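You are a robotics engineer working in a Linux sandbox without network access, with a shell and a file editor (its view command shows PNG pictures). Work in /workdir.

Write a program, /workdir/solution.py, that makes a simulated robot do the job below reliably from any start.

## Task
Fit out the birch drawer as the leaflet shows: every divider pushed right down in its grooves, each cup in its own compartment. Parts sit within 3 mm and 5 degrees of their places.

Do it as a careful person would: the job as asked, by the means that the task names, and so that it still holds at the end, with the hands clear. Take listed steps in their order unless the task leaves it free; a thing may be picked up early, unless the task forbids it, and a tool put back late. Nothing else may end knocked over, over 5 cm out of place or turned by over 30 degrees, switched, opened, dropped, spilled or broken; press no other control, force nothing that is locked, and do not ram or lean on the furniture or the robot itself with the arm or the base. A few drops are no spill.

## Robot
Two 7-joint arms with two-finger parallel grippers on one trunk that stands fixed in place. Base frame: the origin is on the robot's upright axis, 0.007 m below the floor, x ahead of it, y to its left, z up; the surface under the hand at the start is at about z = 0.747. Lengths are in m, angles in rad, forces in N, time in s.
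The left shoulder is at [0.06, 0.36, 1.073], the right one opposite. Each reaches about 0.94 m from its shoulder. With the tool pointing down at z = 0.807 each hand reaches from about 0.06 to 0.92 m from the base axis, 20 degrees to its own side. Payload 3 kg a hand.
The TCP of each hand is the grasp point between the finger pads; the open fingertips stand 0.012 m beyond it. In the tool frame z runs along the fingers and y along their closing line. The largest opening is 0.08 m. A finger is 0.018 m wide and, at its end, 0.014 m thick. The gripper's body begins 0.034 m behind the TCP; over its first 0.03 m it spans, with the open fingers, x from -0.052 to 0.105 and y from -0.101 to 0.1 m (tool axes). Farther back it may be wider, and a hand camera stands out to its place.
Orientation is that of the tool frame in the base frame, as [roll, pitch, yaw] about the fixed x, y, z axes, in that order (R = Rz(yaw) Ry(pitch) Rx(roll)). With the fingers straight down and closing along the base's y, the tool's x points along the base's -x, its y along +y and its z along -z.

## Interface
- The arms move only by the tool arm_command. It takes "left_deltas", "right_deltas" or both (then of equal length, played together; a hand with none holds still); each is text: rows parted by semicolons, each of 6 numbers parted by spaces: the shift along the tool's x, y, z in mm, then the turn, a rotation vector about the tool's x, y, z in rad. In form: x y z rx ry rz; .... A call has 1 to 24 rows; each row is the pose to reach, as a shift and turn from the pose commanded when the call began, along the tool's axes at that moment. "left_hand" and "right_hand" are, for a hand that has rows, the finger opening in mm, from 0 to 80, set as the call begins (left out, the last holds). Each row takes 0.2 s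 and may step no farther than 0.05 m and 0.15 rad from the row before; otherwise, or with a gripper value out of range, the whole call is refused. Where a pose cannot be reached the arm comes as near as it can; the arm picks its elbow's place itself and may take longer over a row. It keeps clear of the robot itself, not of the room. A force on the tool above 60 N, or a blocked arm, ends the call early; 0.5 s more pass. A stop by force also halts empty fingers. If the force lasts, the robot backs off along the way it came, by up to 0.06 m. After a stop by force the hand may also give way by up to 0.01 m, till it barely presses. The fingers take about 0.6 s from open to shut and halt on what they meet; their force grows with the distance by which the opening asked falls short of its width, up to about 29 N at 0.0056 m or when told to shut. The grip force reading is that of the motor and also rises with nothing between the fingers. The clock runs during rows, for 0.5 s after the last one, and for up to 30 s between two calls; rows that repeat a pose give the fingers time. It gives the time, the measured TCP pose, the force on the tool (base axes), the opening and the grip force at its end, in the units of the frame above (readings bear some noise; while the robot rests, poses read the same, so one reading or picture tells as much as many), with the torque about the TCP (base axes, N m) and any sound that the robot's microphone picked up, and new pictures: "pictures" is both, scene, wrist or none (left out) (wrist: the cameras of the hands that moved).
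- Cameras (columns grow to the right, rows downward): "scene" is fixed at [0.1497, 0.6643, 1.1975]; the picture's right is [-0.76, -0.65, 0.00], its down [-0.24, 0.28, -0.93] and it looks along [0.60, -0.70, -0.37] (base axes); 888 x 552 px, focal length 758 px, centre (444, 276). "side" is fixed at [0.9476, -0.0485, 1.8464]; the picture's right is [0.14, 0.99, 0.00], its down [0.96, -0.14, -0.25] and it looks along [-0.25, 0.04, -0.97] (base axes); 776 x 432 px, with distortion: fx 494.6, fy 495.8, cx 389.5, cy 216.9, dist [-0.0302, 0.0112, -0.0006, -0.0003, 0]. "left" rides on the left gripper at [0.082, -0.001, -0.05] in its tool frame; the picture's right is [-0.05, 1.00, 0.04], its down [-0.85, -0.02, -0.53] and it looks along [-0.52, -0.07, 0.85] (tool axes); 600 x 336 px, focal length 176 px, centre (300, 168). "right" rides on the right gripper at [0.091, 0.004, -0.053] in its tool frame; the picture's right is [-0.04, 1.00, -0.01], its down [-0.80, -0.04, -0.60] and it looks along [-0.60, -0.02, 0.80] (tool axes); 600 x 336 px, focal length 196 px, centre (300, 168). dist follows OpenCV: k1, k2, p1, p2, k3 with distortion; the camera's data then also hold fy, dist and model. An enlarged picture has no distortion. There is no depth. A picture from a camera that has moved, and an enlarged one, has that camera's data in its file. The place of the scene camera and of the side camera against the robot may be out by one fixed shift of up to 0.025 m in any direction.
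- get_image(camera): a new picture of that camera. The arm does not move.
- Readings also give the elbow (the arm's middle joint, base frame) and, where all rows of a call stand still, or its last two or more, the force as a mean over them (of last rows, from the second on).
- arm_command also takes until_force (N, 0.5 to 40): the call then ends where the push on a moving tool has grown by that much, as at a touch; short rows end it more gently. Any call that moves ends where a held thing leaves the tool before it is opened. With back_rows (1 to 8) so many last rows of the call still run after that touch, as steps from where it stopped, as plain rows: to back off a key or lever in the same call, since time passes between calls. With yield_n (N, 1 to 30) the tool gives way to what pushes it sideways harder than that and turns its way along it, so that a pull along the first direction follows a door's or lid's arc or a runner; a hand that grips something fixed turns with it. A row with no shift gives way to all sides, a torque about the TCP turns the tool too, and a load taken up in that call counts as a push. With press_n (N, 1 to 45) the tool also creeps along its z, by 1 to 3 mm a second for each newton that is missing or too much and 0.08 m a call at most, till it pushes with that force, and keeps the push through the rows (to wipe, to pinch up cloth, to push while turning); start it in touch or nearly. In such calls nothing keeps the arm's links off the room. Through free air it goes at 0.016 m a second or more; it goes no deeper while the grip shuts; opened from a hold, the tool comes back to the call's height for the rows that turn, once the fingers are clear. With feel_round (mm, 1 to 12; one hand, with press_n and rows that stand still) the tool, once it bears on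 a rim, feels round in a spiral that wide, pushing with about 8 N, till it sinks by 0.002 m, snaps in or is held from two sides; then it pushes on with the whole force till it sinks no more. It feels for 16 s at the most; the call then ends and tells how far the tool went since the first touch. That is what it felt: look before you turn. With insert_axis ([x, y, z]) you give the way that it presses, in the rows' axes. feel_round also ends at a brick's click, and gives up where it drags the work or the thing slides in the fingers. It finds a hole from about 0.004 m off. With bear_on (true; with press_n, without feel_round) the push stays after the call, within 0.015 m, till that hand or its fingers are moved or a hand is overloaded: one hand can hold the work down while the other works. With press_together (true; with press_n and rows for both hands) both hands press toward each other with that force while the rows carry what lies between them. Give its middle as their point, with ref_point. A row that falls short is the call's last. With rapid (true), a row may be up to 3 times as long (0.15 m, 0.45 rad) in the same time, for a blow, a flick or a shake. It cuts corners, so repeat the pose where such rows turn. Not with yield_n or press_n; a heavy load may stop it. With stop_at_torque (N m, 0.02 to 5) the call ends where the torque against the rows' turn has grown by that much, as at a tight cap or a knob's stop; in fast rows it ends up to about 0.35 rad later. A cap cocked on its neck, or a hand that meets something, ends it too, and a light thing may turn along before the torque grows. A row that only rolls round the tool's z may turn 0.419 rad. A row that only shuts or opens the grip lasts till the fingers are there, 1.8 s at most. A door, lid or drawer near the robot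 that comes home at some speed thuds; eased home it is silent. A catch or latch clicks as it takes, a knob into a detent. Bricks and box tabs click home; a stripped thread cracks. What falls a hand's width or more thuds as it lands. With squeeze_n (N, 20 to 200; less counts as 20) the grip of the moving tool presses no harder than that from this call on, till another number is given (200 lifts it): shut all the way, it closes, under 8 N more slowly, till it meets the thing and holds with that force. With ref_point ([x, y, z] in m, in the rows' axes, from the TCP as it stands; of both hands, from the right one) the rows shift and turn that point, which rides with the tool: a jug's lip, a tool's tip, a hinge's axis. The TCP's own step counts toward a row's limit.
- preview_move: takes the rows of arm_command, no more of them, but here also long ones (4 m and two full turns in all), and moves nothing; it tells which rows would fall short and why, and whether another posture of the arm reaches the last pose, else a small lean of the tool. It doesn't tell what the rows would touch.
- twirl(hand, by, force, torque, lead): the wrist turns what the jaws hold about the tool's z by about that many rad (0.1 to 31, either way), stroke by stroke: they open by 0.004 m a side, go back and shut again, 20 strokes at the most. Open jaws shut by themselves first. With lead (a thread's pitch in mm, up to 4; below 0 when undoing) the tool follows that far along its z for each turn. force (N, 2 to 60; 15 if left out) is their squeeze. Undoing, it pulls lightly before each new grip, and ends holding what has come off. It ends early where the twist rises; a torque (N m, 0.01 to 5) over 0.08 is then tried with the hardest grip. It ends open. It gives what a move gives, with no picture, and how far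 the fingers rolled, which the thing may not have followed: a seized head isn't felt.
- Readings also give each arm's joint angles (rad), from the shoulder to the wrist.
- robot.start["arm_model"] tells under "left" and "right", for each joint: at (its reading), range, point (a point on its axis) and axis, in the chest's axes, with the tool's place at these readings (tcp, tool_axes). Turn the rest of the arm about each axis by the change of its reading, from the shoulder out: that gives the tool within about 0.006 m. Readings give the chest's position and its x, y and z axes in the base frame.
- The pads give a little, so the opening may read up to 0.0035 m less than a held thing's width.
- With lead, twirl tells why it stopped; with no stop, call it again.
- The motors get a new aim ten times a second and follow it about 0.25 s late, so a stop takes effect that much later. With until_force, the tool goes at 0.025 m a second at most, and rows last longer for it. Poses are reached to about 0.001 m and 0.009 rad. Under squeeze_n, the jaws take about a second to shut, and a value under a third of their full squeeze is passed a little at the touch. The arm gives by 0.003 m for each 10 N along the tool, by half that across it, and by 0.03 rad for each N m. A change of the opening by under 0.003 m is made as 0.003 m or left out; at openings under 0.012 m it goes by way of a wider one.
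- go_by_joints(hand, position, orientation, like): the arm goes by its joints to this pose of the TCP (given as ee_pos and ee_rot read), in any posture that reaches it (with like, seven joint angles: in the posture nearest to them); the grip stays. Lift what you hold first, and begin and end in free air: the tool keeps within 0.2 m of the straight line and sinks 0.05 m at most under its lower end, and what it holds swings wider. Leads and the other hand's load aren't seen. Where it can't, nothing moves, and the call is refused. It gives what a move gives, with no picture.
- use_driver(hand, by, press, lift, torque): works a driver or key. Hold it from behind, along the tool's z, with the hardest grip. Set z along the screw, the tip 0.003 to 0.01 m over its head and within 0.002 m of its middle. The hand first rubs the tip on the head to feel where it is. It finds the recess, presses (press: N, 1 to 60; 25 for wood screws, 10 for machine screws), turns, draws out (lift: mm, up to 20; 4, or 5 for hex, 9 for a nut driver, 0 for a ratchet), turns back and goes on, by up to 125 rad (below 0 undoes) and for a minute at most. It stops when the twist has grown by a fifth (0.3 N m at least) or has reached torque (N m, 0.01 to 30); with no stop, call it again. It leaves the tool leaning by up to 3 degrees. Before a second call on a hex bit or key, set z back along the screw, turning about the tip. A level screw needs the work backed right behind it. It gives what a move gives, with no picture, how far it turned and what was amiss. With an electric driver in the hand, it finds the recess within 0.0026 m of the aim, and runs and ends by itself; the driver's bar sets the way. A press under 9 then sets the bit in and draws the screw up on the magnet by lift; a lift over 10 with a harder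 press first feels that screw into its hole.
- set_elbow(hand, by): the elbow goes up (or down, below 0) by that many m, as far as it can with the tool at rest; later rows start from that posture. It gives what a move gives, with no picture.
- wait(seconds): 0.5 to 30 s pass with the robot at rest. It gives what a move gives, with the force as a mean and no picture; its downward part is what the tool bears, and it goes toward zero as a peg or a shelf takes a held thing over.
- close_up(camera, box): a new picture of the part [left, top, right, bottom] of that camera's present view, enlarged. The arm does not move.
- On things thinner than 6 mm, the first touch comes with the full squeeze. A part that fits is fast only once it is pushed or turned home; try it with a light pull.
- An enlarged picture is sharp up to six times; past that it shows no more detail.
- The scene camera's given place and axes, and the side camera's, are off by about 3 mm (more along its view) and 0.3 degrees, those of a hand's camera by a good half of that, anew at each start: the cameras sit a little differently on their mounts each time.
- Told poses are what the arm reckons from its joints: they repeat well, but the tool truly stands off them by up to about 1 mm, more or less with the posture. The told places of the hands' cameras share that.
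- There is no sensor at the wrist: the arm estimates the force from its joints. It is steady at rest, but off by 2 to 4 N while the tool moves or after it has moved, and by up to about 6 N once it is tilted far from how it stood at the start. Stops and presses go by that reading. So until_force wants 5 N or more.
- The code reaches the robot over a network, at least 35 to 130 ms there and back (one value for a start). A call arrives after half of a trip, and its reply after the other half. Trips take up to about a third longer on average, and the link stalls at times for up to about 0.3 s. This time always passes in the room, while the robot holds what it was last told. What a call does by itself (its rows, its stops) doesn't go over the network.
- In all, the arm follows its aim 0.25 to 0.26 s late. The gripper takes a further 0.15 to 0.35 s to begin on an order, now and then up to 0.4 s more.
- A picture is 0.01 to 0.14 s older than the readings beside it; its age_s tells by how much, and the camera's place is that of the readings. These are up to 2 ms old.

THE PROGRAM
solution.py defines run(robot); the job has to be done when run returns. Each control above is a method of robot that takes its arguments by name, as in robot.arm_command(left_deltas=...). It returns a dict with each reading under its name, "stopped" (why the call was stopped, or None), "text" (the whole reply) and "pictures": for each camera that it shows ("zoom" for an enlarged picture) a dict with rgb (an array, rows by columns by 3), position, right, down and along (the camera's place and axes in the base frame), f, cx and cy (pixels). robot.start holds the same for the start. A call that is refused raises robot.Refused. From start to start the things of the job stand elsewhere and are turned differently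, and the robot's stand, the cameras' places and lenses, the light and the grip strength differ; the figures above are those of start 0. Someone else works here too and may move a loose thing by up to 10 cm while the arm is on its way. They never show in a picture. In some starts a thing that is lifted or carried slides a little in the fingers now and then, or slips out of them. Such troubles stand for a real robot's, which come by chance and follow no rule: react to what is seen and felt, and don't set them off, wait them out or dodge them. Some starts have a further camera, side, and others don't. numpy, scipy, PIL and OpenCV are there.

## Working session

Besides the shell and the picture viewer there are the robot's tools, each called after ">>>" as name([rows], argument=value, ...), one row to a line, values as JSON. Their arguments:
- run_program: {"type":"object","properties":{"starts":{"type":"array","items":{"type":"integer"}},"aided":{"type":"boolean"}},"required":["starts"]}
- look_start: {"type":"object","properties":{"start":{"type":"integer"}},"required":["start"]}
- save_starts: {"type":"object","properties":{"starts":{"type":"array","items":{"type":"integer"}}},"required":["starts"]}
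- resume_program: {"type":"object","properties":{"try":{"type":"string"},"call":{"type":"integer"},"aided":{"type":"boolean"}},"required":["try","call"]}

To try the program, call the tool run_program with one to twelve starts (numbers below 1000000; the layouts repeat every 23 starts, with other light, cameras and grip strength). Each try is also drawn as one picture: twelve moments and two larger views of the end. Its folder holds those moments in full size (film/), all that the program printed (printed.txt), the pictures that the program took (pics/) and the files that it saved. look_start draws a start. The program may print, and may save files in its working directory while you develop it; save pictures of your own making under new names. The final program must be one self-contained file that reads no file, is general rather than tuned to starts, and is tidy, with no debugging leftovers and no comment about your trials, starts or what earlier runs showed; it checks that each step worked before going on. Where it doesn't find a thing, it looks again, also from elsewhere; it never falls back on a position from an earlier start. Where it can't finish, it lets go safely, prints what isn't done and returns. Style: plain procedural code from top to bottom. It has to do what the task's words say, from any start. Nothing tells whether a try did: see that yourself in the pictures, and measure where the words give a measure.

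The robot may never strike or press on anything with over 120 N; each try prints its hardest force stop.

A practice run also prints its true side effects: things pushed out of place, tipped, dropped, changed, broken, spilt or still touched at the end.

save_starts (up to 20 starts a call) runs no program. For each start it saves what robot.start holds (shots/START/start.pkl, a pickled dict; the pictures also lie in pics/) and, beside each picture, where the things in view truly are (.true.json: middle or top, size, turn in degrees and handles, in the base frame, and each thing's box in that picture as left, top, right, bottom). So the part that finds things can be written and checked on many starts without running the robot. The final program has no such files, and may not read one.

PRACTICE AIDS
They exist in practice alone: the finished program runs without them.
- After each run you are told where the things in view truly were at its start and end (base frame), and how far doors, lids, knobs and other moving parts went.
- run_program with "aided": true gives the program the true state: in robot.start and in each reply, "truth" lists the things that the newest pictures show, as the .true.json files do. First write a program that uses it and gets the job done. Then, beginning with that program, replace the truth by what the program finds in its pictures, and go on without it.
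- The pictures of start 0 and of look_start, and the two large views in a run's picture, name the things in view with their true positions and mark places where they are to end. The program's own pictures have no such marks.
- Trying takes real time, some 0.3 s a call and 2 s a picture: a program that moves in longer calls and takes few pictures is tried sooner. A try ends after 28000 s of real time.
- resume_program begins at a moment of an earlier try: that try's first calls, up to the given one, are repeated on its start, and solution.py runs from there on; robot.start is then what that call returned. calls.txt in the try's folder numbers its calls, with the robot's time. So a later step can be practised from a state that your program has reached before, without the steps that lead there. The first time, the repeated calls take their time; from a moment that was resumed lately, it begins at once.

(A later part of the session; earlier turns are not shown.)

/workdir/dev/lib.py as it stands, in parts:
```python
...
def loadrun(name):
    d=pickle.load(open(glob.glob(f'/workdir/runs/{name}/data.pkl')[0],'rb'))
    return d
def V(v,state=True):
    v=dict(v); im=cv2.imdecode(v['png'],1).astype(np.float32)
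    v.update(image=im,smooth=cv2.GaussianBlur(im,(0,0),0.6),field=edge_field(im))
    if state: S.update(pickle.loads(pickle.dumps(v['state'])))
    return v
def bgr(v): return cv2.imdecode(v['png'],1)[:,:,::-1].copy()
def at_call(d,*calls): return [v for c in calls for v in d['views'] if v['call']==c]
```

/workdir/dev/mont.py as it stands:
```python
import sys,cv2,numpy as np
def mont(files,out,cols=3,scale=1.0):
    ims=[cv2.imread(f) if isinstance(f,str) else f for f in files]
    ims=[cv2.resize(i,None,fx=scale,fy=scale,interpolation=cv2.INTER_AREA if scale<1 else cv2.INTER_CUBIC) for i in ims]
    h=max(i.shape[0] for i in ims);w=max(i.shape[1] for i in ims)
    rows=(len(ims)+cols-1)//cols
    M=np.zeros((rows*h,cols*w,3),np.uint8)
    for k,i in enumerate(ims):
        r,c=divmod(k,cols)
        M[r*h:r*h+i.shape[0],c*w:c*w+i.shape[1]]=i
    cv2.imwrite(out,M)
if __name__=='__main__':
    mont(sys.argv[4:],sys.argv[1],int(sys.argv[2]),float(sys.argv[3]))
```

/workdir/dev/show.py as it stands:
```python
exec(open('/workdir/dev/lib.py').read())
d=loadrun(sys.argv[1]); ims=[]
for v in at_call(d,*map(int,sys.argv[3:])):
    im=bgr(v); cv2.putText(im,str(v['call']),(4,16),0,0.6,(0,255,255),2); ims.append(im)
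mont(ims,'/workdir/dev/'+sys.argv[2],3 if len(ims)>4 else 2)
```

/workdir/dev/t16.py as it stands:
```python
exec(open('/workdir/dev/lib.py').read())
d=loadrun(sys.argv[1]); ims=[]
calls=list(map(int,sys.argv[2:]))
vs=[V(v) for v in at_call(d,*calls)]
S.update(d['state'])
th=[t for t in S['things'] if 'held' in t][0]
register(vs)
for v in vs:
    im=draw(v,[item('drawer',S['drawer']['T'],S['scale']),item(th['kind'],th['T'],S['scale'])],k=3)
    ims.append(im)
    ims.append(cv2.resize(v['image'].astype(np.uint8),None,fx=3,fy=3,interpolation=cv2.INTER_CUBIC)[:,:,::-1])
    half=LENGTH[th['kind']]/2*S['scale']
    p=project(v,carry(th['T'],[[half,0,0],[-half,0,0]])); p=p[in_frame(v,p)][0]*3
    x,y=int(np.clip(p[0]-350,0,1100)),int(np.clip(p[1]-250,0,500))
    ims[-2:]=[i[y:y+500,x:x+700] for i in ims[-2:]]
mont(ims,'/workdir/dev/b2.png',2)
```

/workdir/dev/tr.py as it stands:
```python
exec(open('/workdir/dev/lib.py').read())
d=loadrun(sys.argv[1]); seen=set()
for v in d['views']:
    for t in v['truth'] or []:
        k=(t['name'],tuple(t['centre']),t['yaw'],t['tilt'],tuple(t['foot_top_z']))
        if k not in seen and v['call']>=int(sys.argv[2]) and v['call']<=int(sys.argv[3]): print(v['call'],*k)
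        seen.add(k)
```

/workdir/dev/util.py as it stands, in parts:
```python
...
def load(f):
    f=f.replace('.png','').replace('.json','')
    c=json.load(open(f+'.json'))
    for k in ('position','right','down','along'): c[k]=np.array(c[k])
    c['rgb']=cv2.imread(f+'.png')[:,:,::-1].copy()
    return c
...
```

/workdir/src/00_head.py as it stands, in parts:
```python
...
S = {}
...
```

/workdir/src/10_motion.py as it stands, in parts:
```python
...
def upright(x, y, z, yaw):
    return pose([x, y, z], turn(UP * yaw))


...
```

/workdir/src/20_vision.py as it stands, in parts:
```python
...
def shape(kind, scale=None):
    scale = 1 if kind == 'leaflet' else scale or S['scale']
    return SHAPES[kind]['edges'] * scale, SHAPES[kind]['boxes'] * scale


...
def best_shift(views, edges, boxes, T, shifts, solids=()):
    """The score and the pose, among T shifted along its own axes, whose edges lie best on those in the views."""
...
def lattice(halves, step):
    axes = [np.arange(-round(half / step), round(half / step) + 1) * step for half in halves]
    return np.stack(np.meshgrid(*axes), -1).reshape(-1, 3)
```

View /workdir/dev/b1.png

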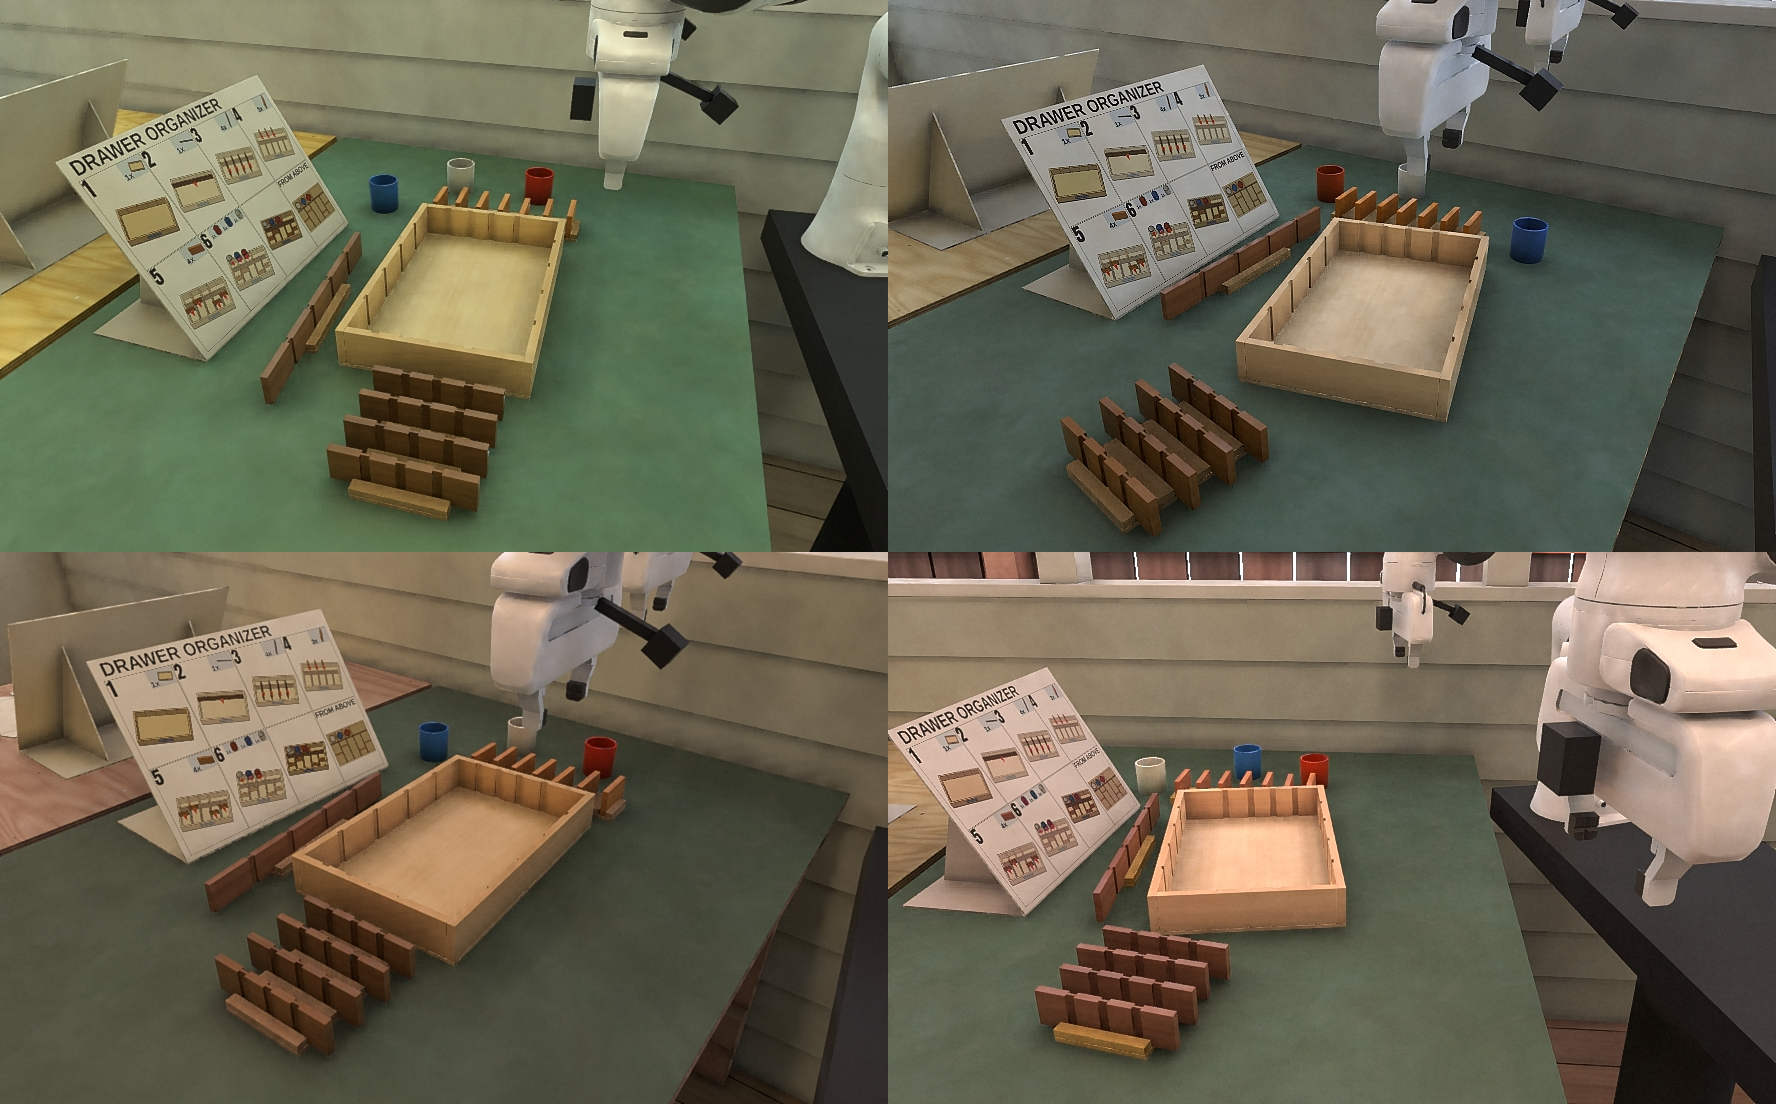

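```bash
cd /workdir && python3 dev/t16.py 012_start27 50 51; python3 dev/tr.py 012_start27 0 70 | grep -E "birch|rail"; python3 dev/show.py 012_start25 b3.png 36 38 39; ls runs/012_start25/pics | tail -4; python3 dev/mont.py dev/b1.png 2 1.0 dev/b3.png runs/012_start25/pics/040_scene.png
```

```text
   register [-1.4954  0.5114 -1.2873 -4.137  -0.7197  2.275 ] 0.81
2 birch drawer (0.668, -0.221, 0.768) -94.0 0 (0.738, 0.799)
2 long drawer rail (0.856, -0.26, 0.766) 81.0 0 (0.744, 0.789)
44 long drawer rail (0.714, -0.225, 0.836) 86.0 0 (0.813, 0.859)
50 long drawer rail (0.716, -0.227, 0.818) 86.0 1 (0.791, 0.844)
52 long drawer rail (0.716, -0.227, 0.817) 86.0 1 (0.791, 0.844)
048_right.json
048_right.png
049_scene.json
049_scene.png[ WARN:0@0.020] global loadsave.cpp:275 findDecoder imread_('runs/012_start25/pics/040_scene.png'): can't open/read file: check file path/integrity
Traceback (most recent call last):
  File "/workdir/dev/mont.py", line 13, in <module>
    mont(sys.argv[4:],sys.argv[1],int(sys.argv[2]),float(sys.argv[3]))
    ~~~~^^^^^^^^^^^^^^^^^^^^^^^^^^^^^^^^^^^^^^^^^^^^^^^^^^^^^^^^^^^^^^
  File "/workdir/dev/mont.py", line 4, in mont
    ims=[cv2.resize(i,None,fx=scale,fy=scale,interpolation=cv2.INTER_AREA if scale<1 else cv2.INTER_CUBIC) for i in ims]
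         ~~~~~~~~~~^^^^^^^^^^^^^^^^^^^^^^^^^^^^^^^^^^^^^^^^^^^^^^^^^^^^^^^^^^^^^^^^^^^^^^^^^^^^^^^^^^^^^^^
cv2.error: OpenCV(4.12.0) /io/opencv/modules/imgproc/src/resize.cpp:4208: error: (-215:Assertion failed) !ssize.empty() in function 'resize'
```

View /workdir/dev/b2.png

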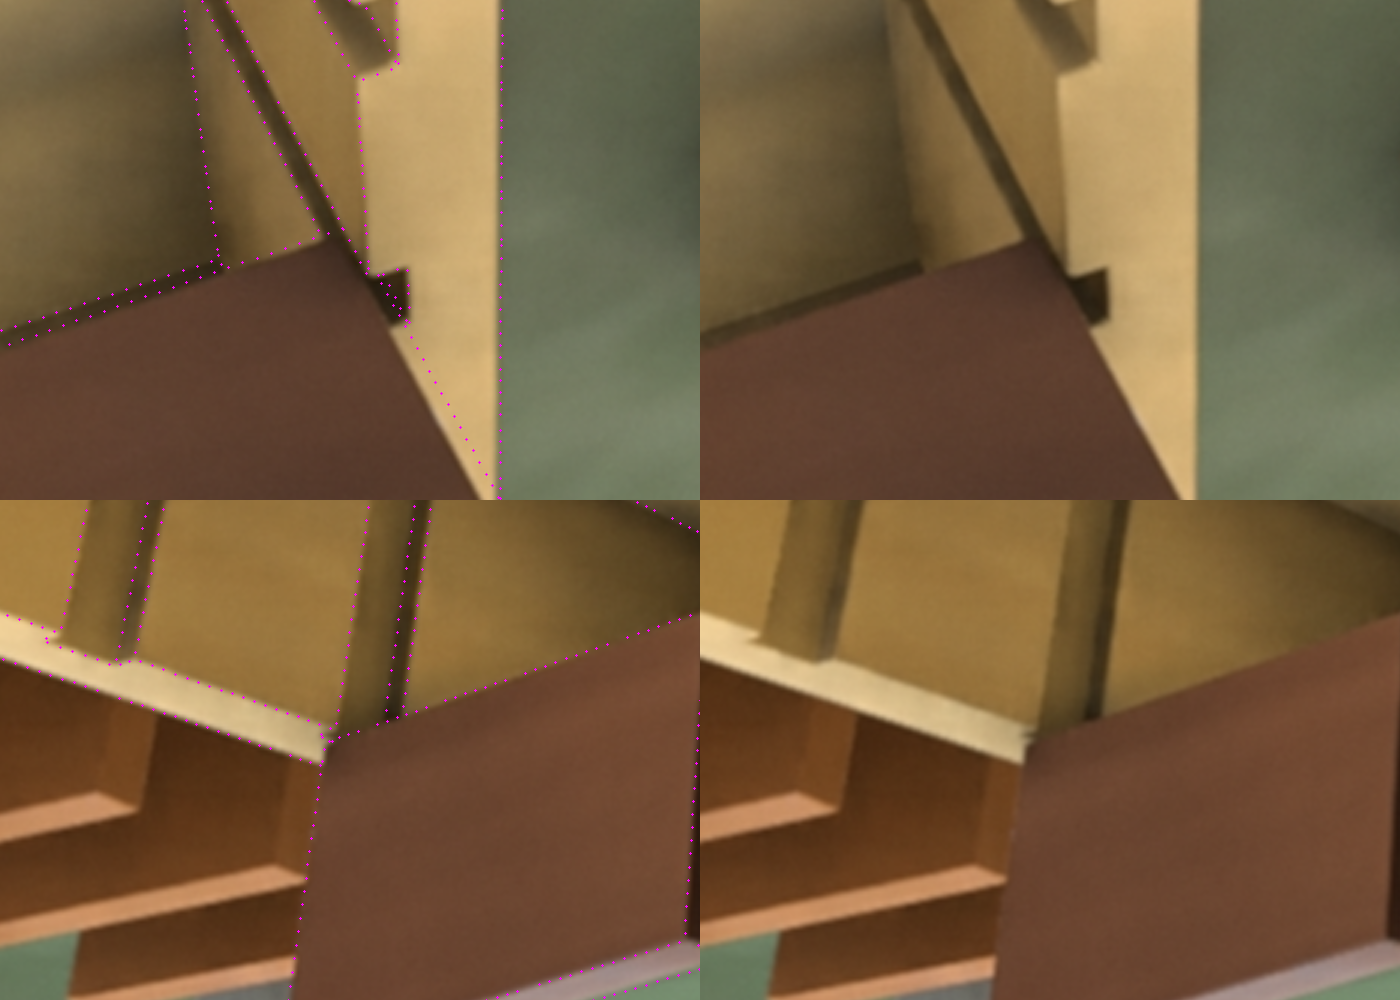

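View /workdir/dev/b1.png

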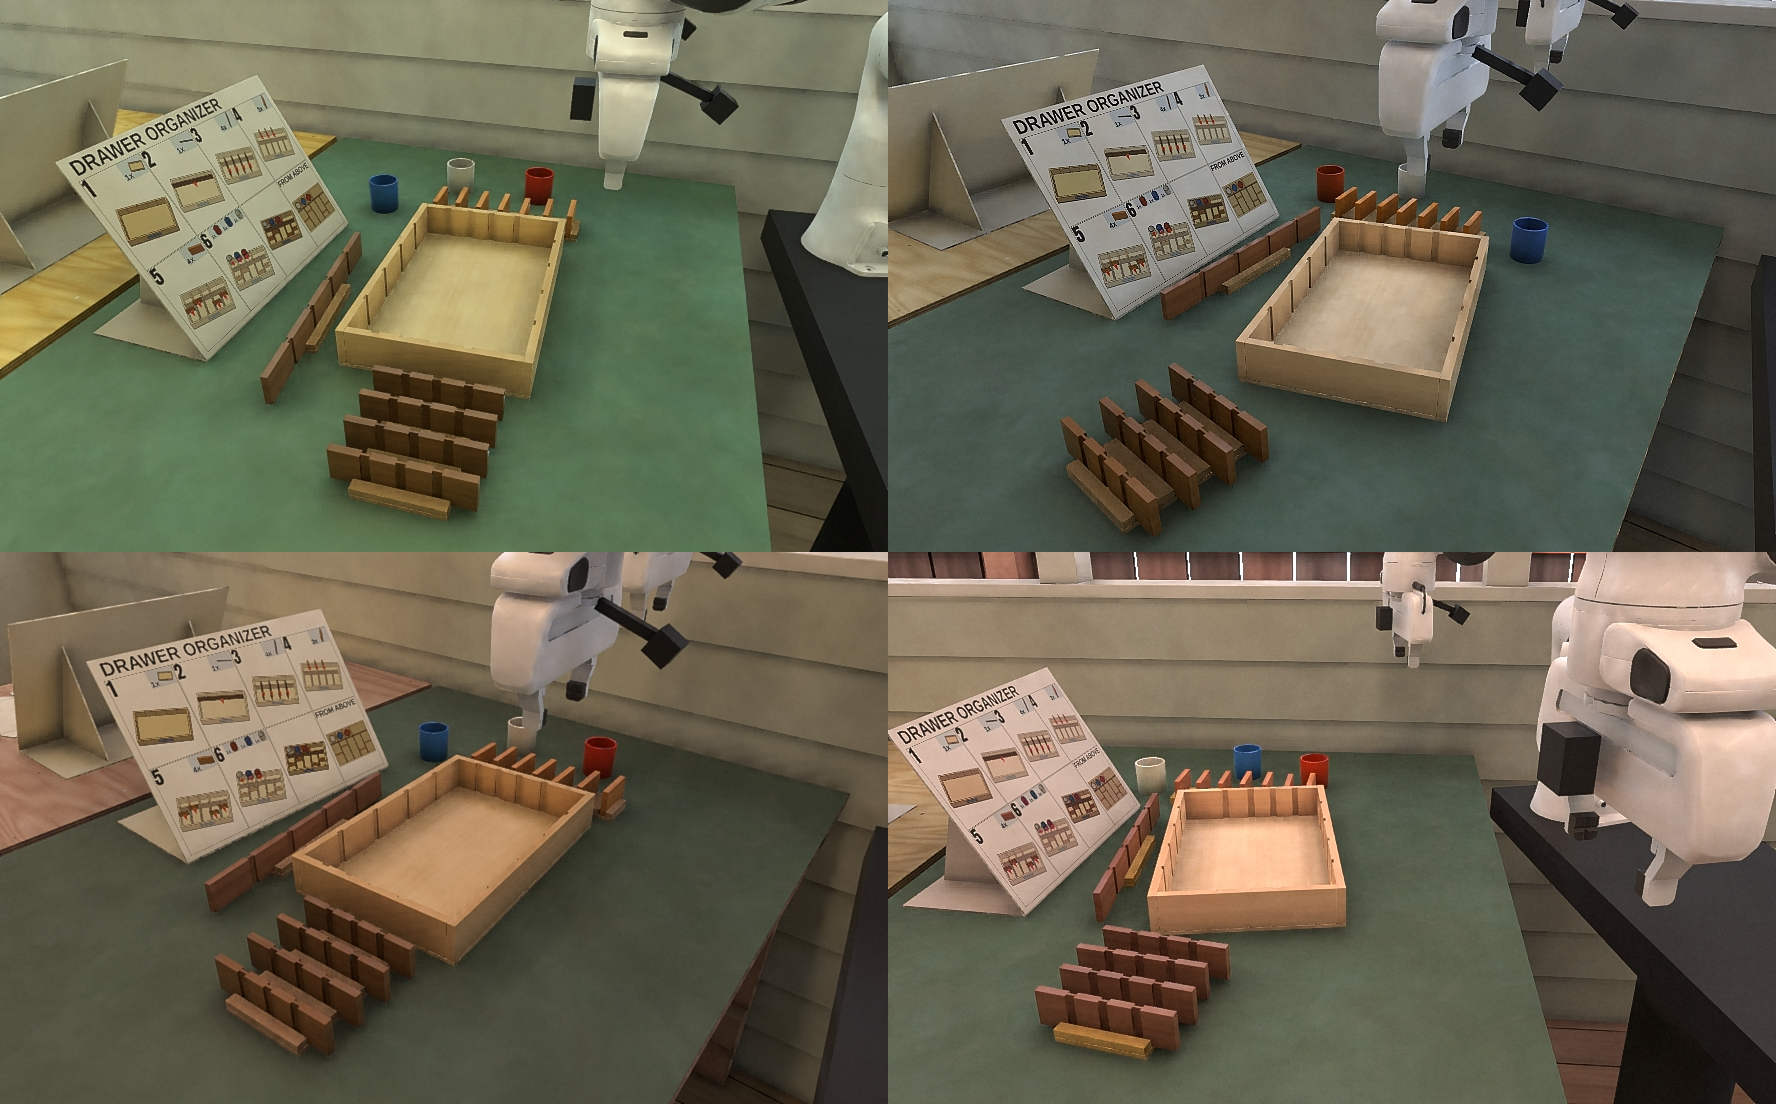

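```bash
cd /workdir && cat > dev/t18.py <<'E'
exec(open('/workdir/dev/lib.py').read())
d=loadrun('012_start25'); ims=[bgr(v) for v in at_call(d,36,39)]
im=cv2.imread('/workdir/runs/012_start25/pics/049_scene.png'); ims.append(cv2.resize(im,None,fx=0.6,fy=0.6,interpolation=cv2.INTER_AREA))
print(d['state']['camera']['right']['mount'])
d=loadrun('012_start24'); ims+=[bgr(v) for v in at_call(d,77,81,135)]
print(d['state']['camera']['left']['mount'])
mont(ims,'/workdir/dev/b1.png',3)
E
python3 dev/t18.py; python3 dev/tr.py 012_start24 40 140 | grep -E "birch|rail|grooved"; python3 dev/tr.py 012_start25 0 140 | grep -E "birch|rail"; sed -n 36,38p runs/012_start25/calls.txt | cut -c1-400
```

```text
[[ 0.0355 -0.8319 -0.5537  0.0891]
 [ 0.9972  0.0659 -0.035   0.0007]
 [ 0.0656 -0.5509  0.832  -0.0486]
 [ 0.      0.      0.      1.    ]]
[[ 0.0188 -0.833  -0.553   0.0858]
 [ 0.9998  0.021   0.0023 -0.0014]
 [ 0.0097 -0.5529  0.8332 -0.0539]
 [ 0.      0.      0.      1.    ]]
46 long drawer rail (0.491, -0.01, 0.764) 79.0 0 (0.739, 0.788)
52 long drawer rail (0.742, -0.092, 0.845) 79.0 0 (0.82, 0.87)
58 birch drawer (0.692, -0.08, 0.772) -101.0 0 (0.739, 0.805)
58 long drawer rail (0.742, -0.09, 0.824) 79.0 0 (0.798, 0.849)
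63 long drawer rail (0.742, -0.089, 0.77) 79.0 0 (0.746, 0.794)
72 grooved divider (0.674, 0.051, 0.846) 169.0 0 (0.821, 0.87)
77 long drawer rail (0.742, -0.09, 0.77) 79.0 0 (0.746, 0.794)
77 grooved divider (0.674, 0.051, 0.812) 169.0 0 (0.788, 0.837)
81 grooved divider (0.675, 0.051, 0.784) 169.0 0 (0.76, 0.809)
90 grooved divider (0.657, -0.032, 0.845) 169.0 0 (0.82, 0.869)
95 grooved divider (0.658, -0.032, 0.812) 169.0 0 (0.788, 0.837)
99 grooved divider (0.659, -0.032, 0.785) 169.0 0 (0.761, 0.809)
108 grooved divider (0.642, -0.114, 0.843) 169.0 0 (0.819, 0.868)
113 grooved divider (0.643, -0.114, 0.812) 170.0 0 (0.788, 0.836)
113 grooved divider (0.659, -0.031, 0.785) 170.0 0 (0.761, 0.809)
113 grooved divider (0.675, 0.051, 0.784) 170.0 0 (0.76, 0.809)
117 long drawer rail (0.743, -0.09, 0.77) 79.0 0 (0.746, 0.794)
117 grooved divider (0.644, -0.115, 0.784) 170.0 0 (0.759, 0.809)
117 grooved divider (0.659, -0.032, 0.785) 170.0 0 (0.761, 0.809)
126 grooved divider (0.627, -0.198, 0.845) 169.0 0 (0.821, 0.87)
127 grooved divider (0.627, -0.198, 0.846) 169.0 0 (0.821, 0.87)
131 birch drawer (0.692, -0.082, 0.772) -101.0 0 (0.739, 0.805)
131 long drawer rail (0.743, -0.091, 0.77) 79.0 0 (0.746, 0.794)
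131 grooved divider (0.628, -0.198, 0.813) 169.0 0 (0.788, 0.837)
131 grooved divider (0.659, -0.033, 0.785) 170.0 0 (0.761, 0.809)
131 grooved divider (0.675, 0.05, 0.784) 170.0 0 (0.76, 0.809)
135 grooved divider (0.629, -0.198, 0.785) 169.0 0 (0.761, 0.81)
135 grooved divider (0.644, -0.116, 0.784) 169.0 0 (0.759, 0.809)
135 grooved divider (0.659, -0.033, 0.785) 169.0 0 (0.761, 0.809)
135 grooved divider (0.675, 0.05, 0.784) 169.0 0 (0.76, 0.809)
2 birch drawer (0.63, -0.035, 0.775) -91.0 0 (0.744, 0.805)
2 long drawer rail (0.873, 0.006, 0.773) 88.0 0 (0.75, 0.795)
38 birch drawer (0.629, -0.035, 0.775) -91.0 0 (0.744, 0.805)
36 58.7 s close_up
37 62.9 s arm_command
38 63.0 s get_image
```

View /workdir/dev/b1.png

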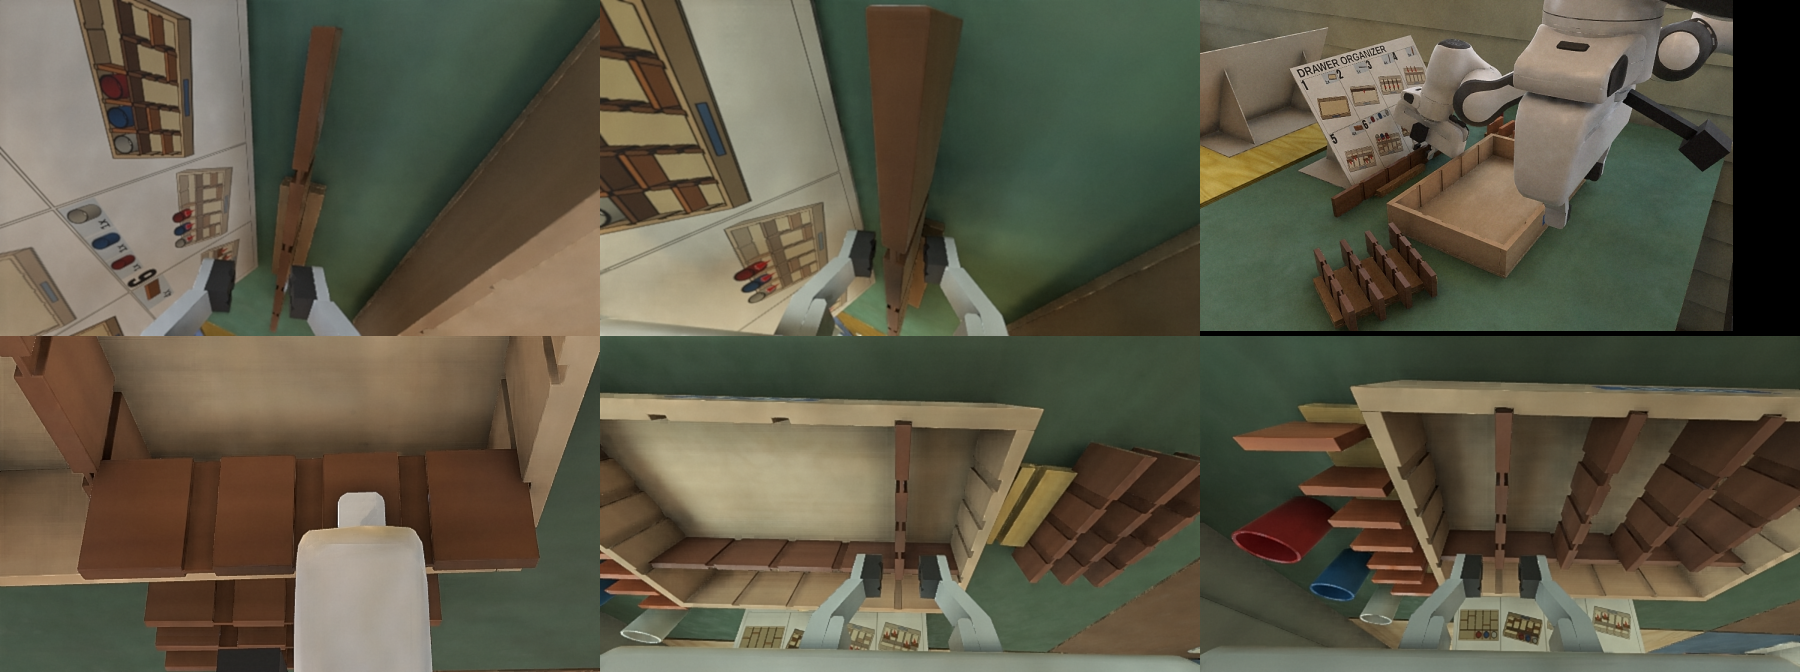

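```bash
cd /workdir && cat > solution.py <<'E'
import numpy as np
def run(robot):
    z0=robot.start['left_ee_pos'][2]
    for d in [10,8]+[2]*16:
        r=robot.arm_command(left_deltas='0 0 %f 0 0 0; 0 0 %f 0 0 0; 0 0 %f 0 0 0'%(d,d,d))
        print(round((z0-r['left_ee_pos'][2])*1000,1),r['left_force'],r['left_torque'],r['stopped'],[l for l in r['text'].split('\n') if 'sound' in l or 'heard' in l])
E
```

```text
(no output)
```

>>> resume_program(try="012_start24", call=77, aided=true)

```text
start 24: the program ran to its end; ended at 164 s after 18 calls; force stops 0; side effects: org lane3 is still touched; picture: runs/014_start24/film.png
truly, at the start (base frame, m): birch drawer middle [0.692, -0.081, 0.772], turned -101.0 degrees; long drawer rail middle [0.9, -0.136, 0.77], turned 90.0 degrees; grooved divider middle [0.757, 0.333, 0.77], turned 165.0 degrees; grooved divider middle [0.745, 0.286, 0.77], turned 165.0 degrees; grooved divider middle [0.732, 0.239, 0.77], turned 165.0 degrees; grooved divider middle [0.719, 0.192, 0.77], turned 165.0 degrees; short divider middle [0.538, -0.353, 0.77], turned -100.0 degrees; short divider middle [0.585, -0.344, 0.77], turned -101.0 degrees; short divider middle [0.629, -0.353, 0.77], turned -101.0 degrees; short divider middle [0.674, -0.362, 0.77], turned -101.0 degrees; short divider middle [0.718, -0.371, 0.77], turned -101.0 degrees; short divider middle [0.759, -0.393, 0.77], turned -101.0 degrees; short divider middle [0.807, -0.389, 0.77], turned -101.0 degrees; white organizer cup middle [0.885, -0.509, 0.773], turned -124.0 degrees; blue organizer cup middle [0.756, -0.498, 0.773], turned -47.0 degrees; red organizer cup middle [0.638, -0.481, 0.773], turned -141.0 degrees
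truly, at the end (base frame, m): birch drawer middle [0.693, -0.082, 0.772], turned -101.0 degrees; long drawer rail middle [0.744, -0.091, 0.77], turned 79.0 degrees; grooved divider middle [0.757, 0.333, 0.77], turned 165.0 degrees; grooved divider middle [0.745, 0.286, 0.77], turned 165.0 degrees; grooved divider middle [0.732, 0.239, 0.77], turned 165.0 degrees; grooved divider middle [0.676, 0.05, 0.783], turned 169.0 degrees; short divider middle [0.538, -0.353, 0.77], turned -100.0 degrees; short divider middle [0.585, -0.344, 0.77], turned -101.0 degrees; short divider middle [0.629, -0.353, 0.77], turned -101.0 degrees; short divider middle [0.674, -0.362, 0.77], turned -101.0 degrees; short divider middle [0.718, -0.371, 0.77], turned -101.0 degrees; short divider middle [0.759, -0.393, 0.77], turned -101.0 degrees; short divider middle [0.807, -0.389, 0.77], turned -101.0 degrees; white organizer cup middle [0.885, -0.509, 0.773], turned -124.0 degrees; blue organizer cup middle [0.756, -0.498, 0.773], turned -47.0 degrees; red organizer cup middle [0.638, -0.481, 0.773], turned -141.0 degrees
10.2 [-1.6, 0.1, -0.7] [0.01, -0.07, 0.03] None []
18.1 [-1.6, 1.5, -0.5] [-0.09, -0.02, 0.02] None []
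20.0 [-1.4, 0.6, -0.3] [0.0, 0.03, -0.03] None []
22.2 [-1.7, 0.8, -0.7] [-0.01, 0.06, -0.02] None []
23.8 [-0.8, 0.4, -0.9] [0.09, 0.16, -0.03] None []
25.9 [-1.0, 1.6, 0.2] [-0.01, 0.15, -0.02] None []
28.0 [-0.6, 1.2, 0.8] [0.08, 0.11, -0.03] None []
28.0 [-2.1, 1.8, 5.5] [0.13, 0.33, -0.02] None []
28.0 [-3.8, 2.6, 9.3] [0.12, 0.2, -0.02] None []
28.0 [-4.8, 3.2, 12.7] [0.14, 0.23, -0.04] None []
28.2 [-5.1, 3.8, 14.6] [0.04, -0.02, -0.07] None []
28.3 [-4.0, 3.5, 17.6] [0.06, 0.02, -0.07] None []
28.3 [-6.0, 4.3, 22.1] [0.11, 0.2, -0.07] None []
28.5 [-7.5, 5.4, 25.9] [0.09, 0.12, -0.08] None []
29.1 [-6.6, 6.1, 26.1] [0.01, 0.1, -0.09] None []
32.8 [-6.2, 4.6, 24.0] [0.05, -0.13, -0.09] None []
33.5 [-7.2, 5.1, 26.4] [0.06, -0.12, -0.09] None []
34.7 [-6.7, 5.9, 27.4] [-0.01, -0.06, -0.09] None []
```

```bash
cd /workdir && cat > solution.py <<'E'
import numpy as np
def run(robot):
    z0=robot.start['left_ee_pos'][2]
    def go(d,x=0,**k):
        r=robot.arm_command(left_deltas='; '.join(['%f 0 %f 0 0 0'%(x,d)]*k.pop('n',3)),**k)
        print(round((z0-r['left_ee_pos'][2])*1000,1),r['left_grip_width'],r['left_force'],r['left_torque'],r['stopped'],[l for l in r['text'].split('\n') if 'sound' in l or 'heard' in l])
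    go(27); go(0,left_hand=22); go(-35); go(0,21,left_hand=0,n=5); go(12)
    for i in range(9): go(3)
    go(0,press_n=45,n=10)
    go(0,press_n=45,n=10)
    robot.close_up(camera='right',box=[200,100,400,212])
    go(-30)
E
```

```text
(no output)
```

>>> resume_program(try="012_start24", call=77, aided=true)

```text
start 24: the program ran to its end; ended at 166 s after 18 calls; force stops 0; side effects: the hand isn't clear of org lane3; picture: runs/015_start24/film.png
truly, at the start (base frame, m): birch drawer middle [0.692, -0.081, 0.772], turned -101.0 degrees; long drawer rail middle [0.9, -0.136, 0.77], turned 90.0 degrees; grooved divider middle [0.757, 0.333, 0.77], turned 165.0 degrees; grooved divider middle [0.745, 0.286, 0.77], turned 165.0 degrees; grooved divider middle [0.732, 0.239, 0.77], turned 165.0 degrees; grooved divider middle [0.719, 0.192, 0.77], turned 165.0 degrees; short divider middle [0.538, -0.353, 0.77], turned -100.0 degrees; short divider middle [0.585, -0.344, 0.77], turned -101.0 degrees; short divider middle [0.629, -0.353, 0.77], turned -101.0 degrees; short divider middle [0.674, -0.362, 0.77], turned -101.0 degrees; short divider middle [0.718, -0.371, 0.77], turned -101.0 degrees; short divider middle [0.759, -0.393, 0.77], turned -101.0 degrees; short divider middle [0.807, -0.389, 0.77], turned -101.0 degrees; white organizer cup middle [0.885, -0.509, 0.773], turned -124.0 degrees; blue organizer cup middle [0.756, -0.498, 0.773], turned -47.0 degrees; red organizer cup middle [0.638, -0.481, 0.773], turned -141.0 degrees
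truly, at the end (base frame, m): birch drawer middle [0.695, -0.083, 0.772], turned -101.0 degrees; long drawer rail middle [0.745, -0.092, 0.77], turned 79.0 degrees; grooved divider middle [0.757, 0.333, 0.77], turned 165.0 degrees; grooved divider middle [0.745, 0.286, 0.77], turned 165.0 degrees; grooved divider middle [0.732, 0.239, 0.77], turned 165.0 degrees; grooved divider middle [0.678, 0.049, 0.775], turned 169.0 degrees; short divider middle [0.538, -0.353, 0.77], turned -100.0 degrees; short divider middle [0.585, -0.344, 0.77], turned -101.0 degrees; short divider middle [0.629, -0.353, 0.77], turned -101.0 degrees; short divider middle [0.674, -0.362, 0.77], turned -101.0 degrees; short divider middle [0.718, -0.371, 0.77], turned -101.0 degrees; short divider middle [0.759, -0.393, 0.77], turned -101.0 degrees; short divider middle [0.807, -0.389, 0.77], turned -101.0 degrees; white organizer cup middle [0.885, -0.509, 0.773], turned -124.0 degrees; blue organizer cup middle [0.756, -0.498, 0.773], turned -47.0 degrees; red organizer cup middle [0.638, -0.481, 0.773], turned -141.0 degrees
27.8 0.0109 [0.0, 0.3, -2.6] [0.06, 0.05, 0.04] None []
26.6 0.0218 [-2.2, 1.5, -0.8] [-0.13, -0.15, 0.05] None []
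-8.6 0.0218 [-1.4, 1.4, -1.9] [-0.1, -0.1, -0.02] None []
-8.5 0.0 [-1.3, 0.2, -0.9] [0.0, -0.04, -0.11] None []
3.4 0.0 [-0.7, -0.5, 0.4] [0.06, 0.0, -0.03] None []
4.4 0.0 [-2.7, 0.6, 5.6] [0.05, 0.05, 0.0] None []
4.5 0.0 [-4.5, 1.6, 11.0] [0.11, 0.14, 0.0] None []
4.5 0.0 [-6.0, 2.7, 16.7] [0.13, 0.19, -0.01] None []
4.5 0.0 [-5.2, 2.4, 21.5] [0.15, 0.21, -0.01] None []
6.0 0.0 [-8.6, 3.3, 23.7] [0.1, 0.08, -0.03] None []
7.9 0.0 [-7.8, 4.9, 24.4] [-0.01, -0.05, -0.04] None []
10.2 0.0 [-8.2, 3.8, 27.3] [-0.01, -0.08, -0.05] None []
14.7 0.0 [-5.5, 4.2, 23.4] [-0.09, -0.19, -0.07] None []
14.8 0.0 [-7.2, 5.3, 29.7] [-0.06, -0.24, -0.07] None []
16.6 0.0 [-13.3, 7.4, 46.0] [-0.09, -0.47, -0.11] None []
16.6 0.0 [-12.2, 6.8, 43.8] [-0.11, -0.47, -0.1] None []
12.2 0.0 [-0.9, 1.0, -1.8] [-0.11, 0.01, 0.0] None []
```

```bash
cd /workdir && ls runs/015_start24/pics runs/015_start24/film | tail -22; f=$(ls runs/015_start24/pics/*zoom.png | tail -1); python3 dev/mont.py dev/b1.png 1 2.0 $f
```

```text
runs/015_start24/film:
00_142s.png
01_142s.png
02_150s.png
03_150s.png
04_150s.png
05_150s.png
06_159s.png
07_159s.png
08_159s.png
09_159s.png
10_166s.png
11_166s.png

runs/015_start24/pics:
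100_zoom.json
100_zoom.png
119_zoom.json
119_zoom.png
```

View /workdir/dev/b1.png

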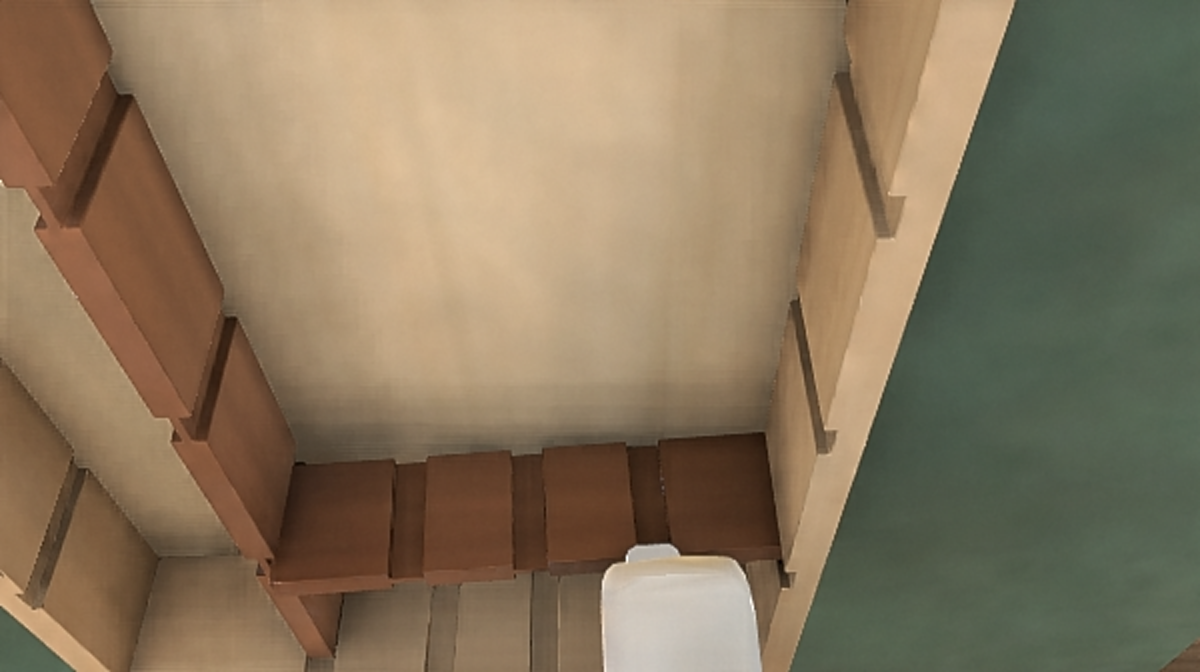

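```bash
cd /workdir && cat > dev/t19.py <<'E'
exec(open('/workdir/dev/lib.py').read())
for f in sorted(glob.glob('/workdir/runs/012*/data.pkl')):
    d=pickle.load(open(f,'rb'))
    vs=[V(v) for v in d['views'] if v['by']=='find_drawer']
    sv=[V(v) for v in d['views'] if v['by']=='survey_views']
    T=S['drawer']['T']; e,b=shape('drawer'); s=S['scale']
    g=e[(abs(e[...,0]).max(1)<0.1*s)&(abs(e[:,0,2]-e[:,1,2])>0.01)]
    print(f[-17:-9],[ ['%.2f'%best_shift(w,g,b,T@upright(0,0,0,a),lattice([0.002,0.002,0],0.0005))[0] for a in (0,np.pi)] for w in (vs[-1:],sv)])
d=loadrun('012_start34'); mont([bgr(v) for v in d['views'] if v['by'] in('survey_views','find_drawer')],'/workdir/dev/b1.png',4,0.75)
E
python3 dev/t19.py
```

```text
_start23 [['0.52', '0.12'], ['0.45', '0.16']]
_start24 [['0.53', '0.11'], ['0.47', '0.14']]
_start25 [['0.49', '0.13'], ['0.38', '0.12']]
_start26 [['0.05', '0.51'], ['0.14', '0.45']]
_start27 [['0.55', '0.16'], ['0.37', '0.11']]
_start29 [['0.55', '0.13'], ['0.45', '0.15']]
_start34 [['0.55', '0.10'], ['0.44', '0.12']]
```

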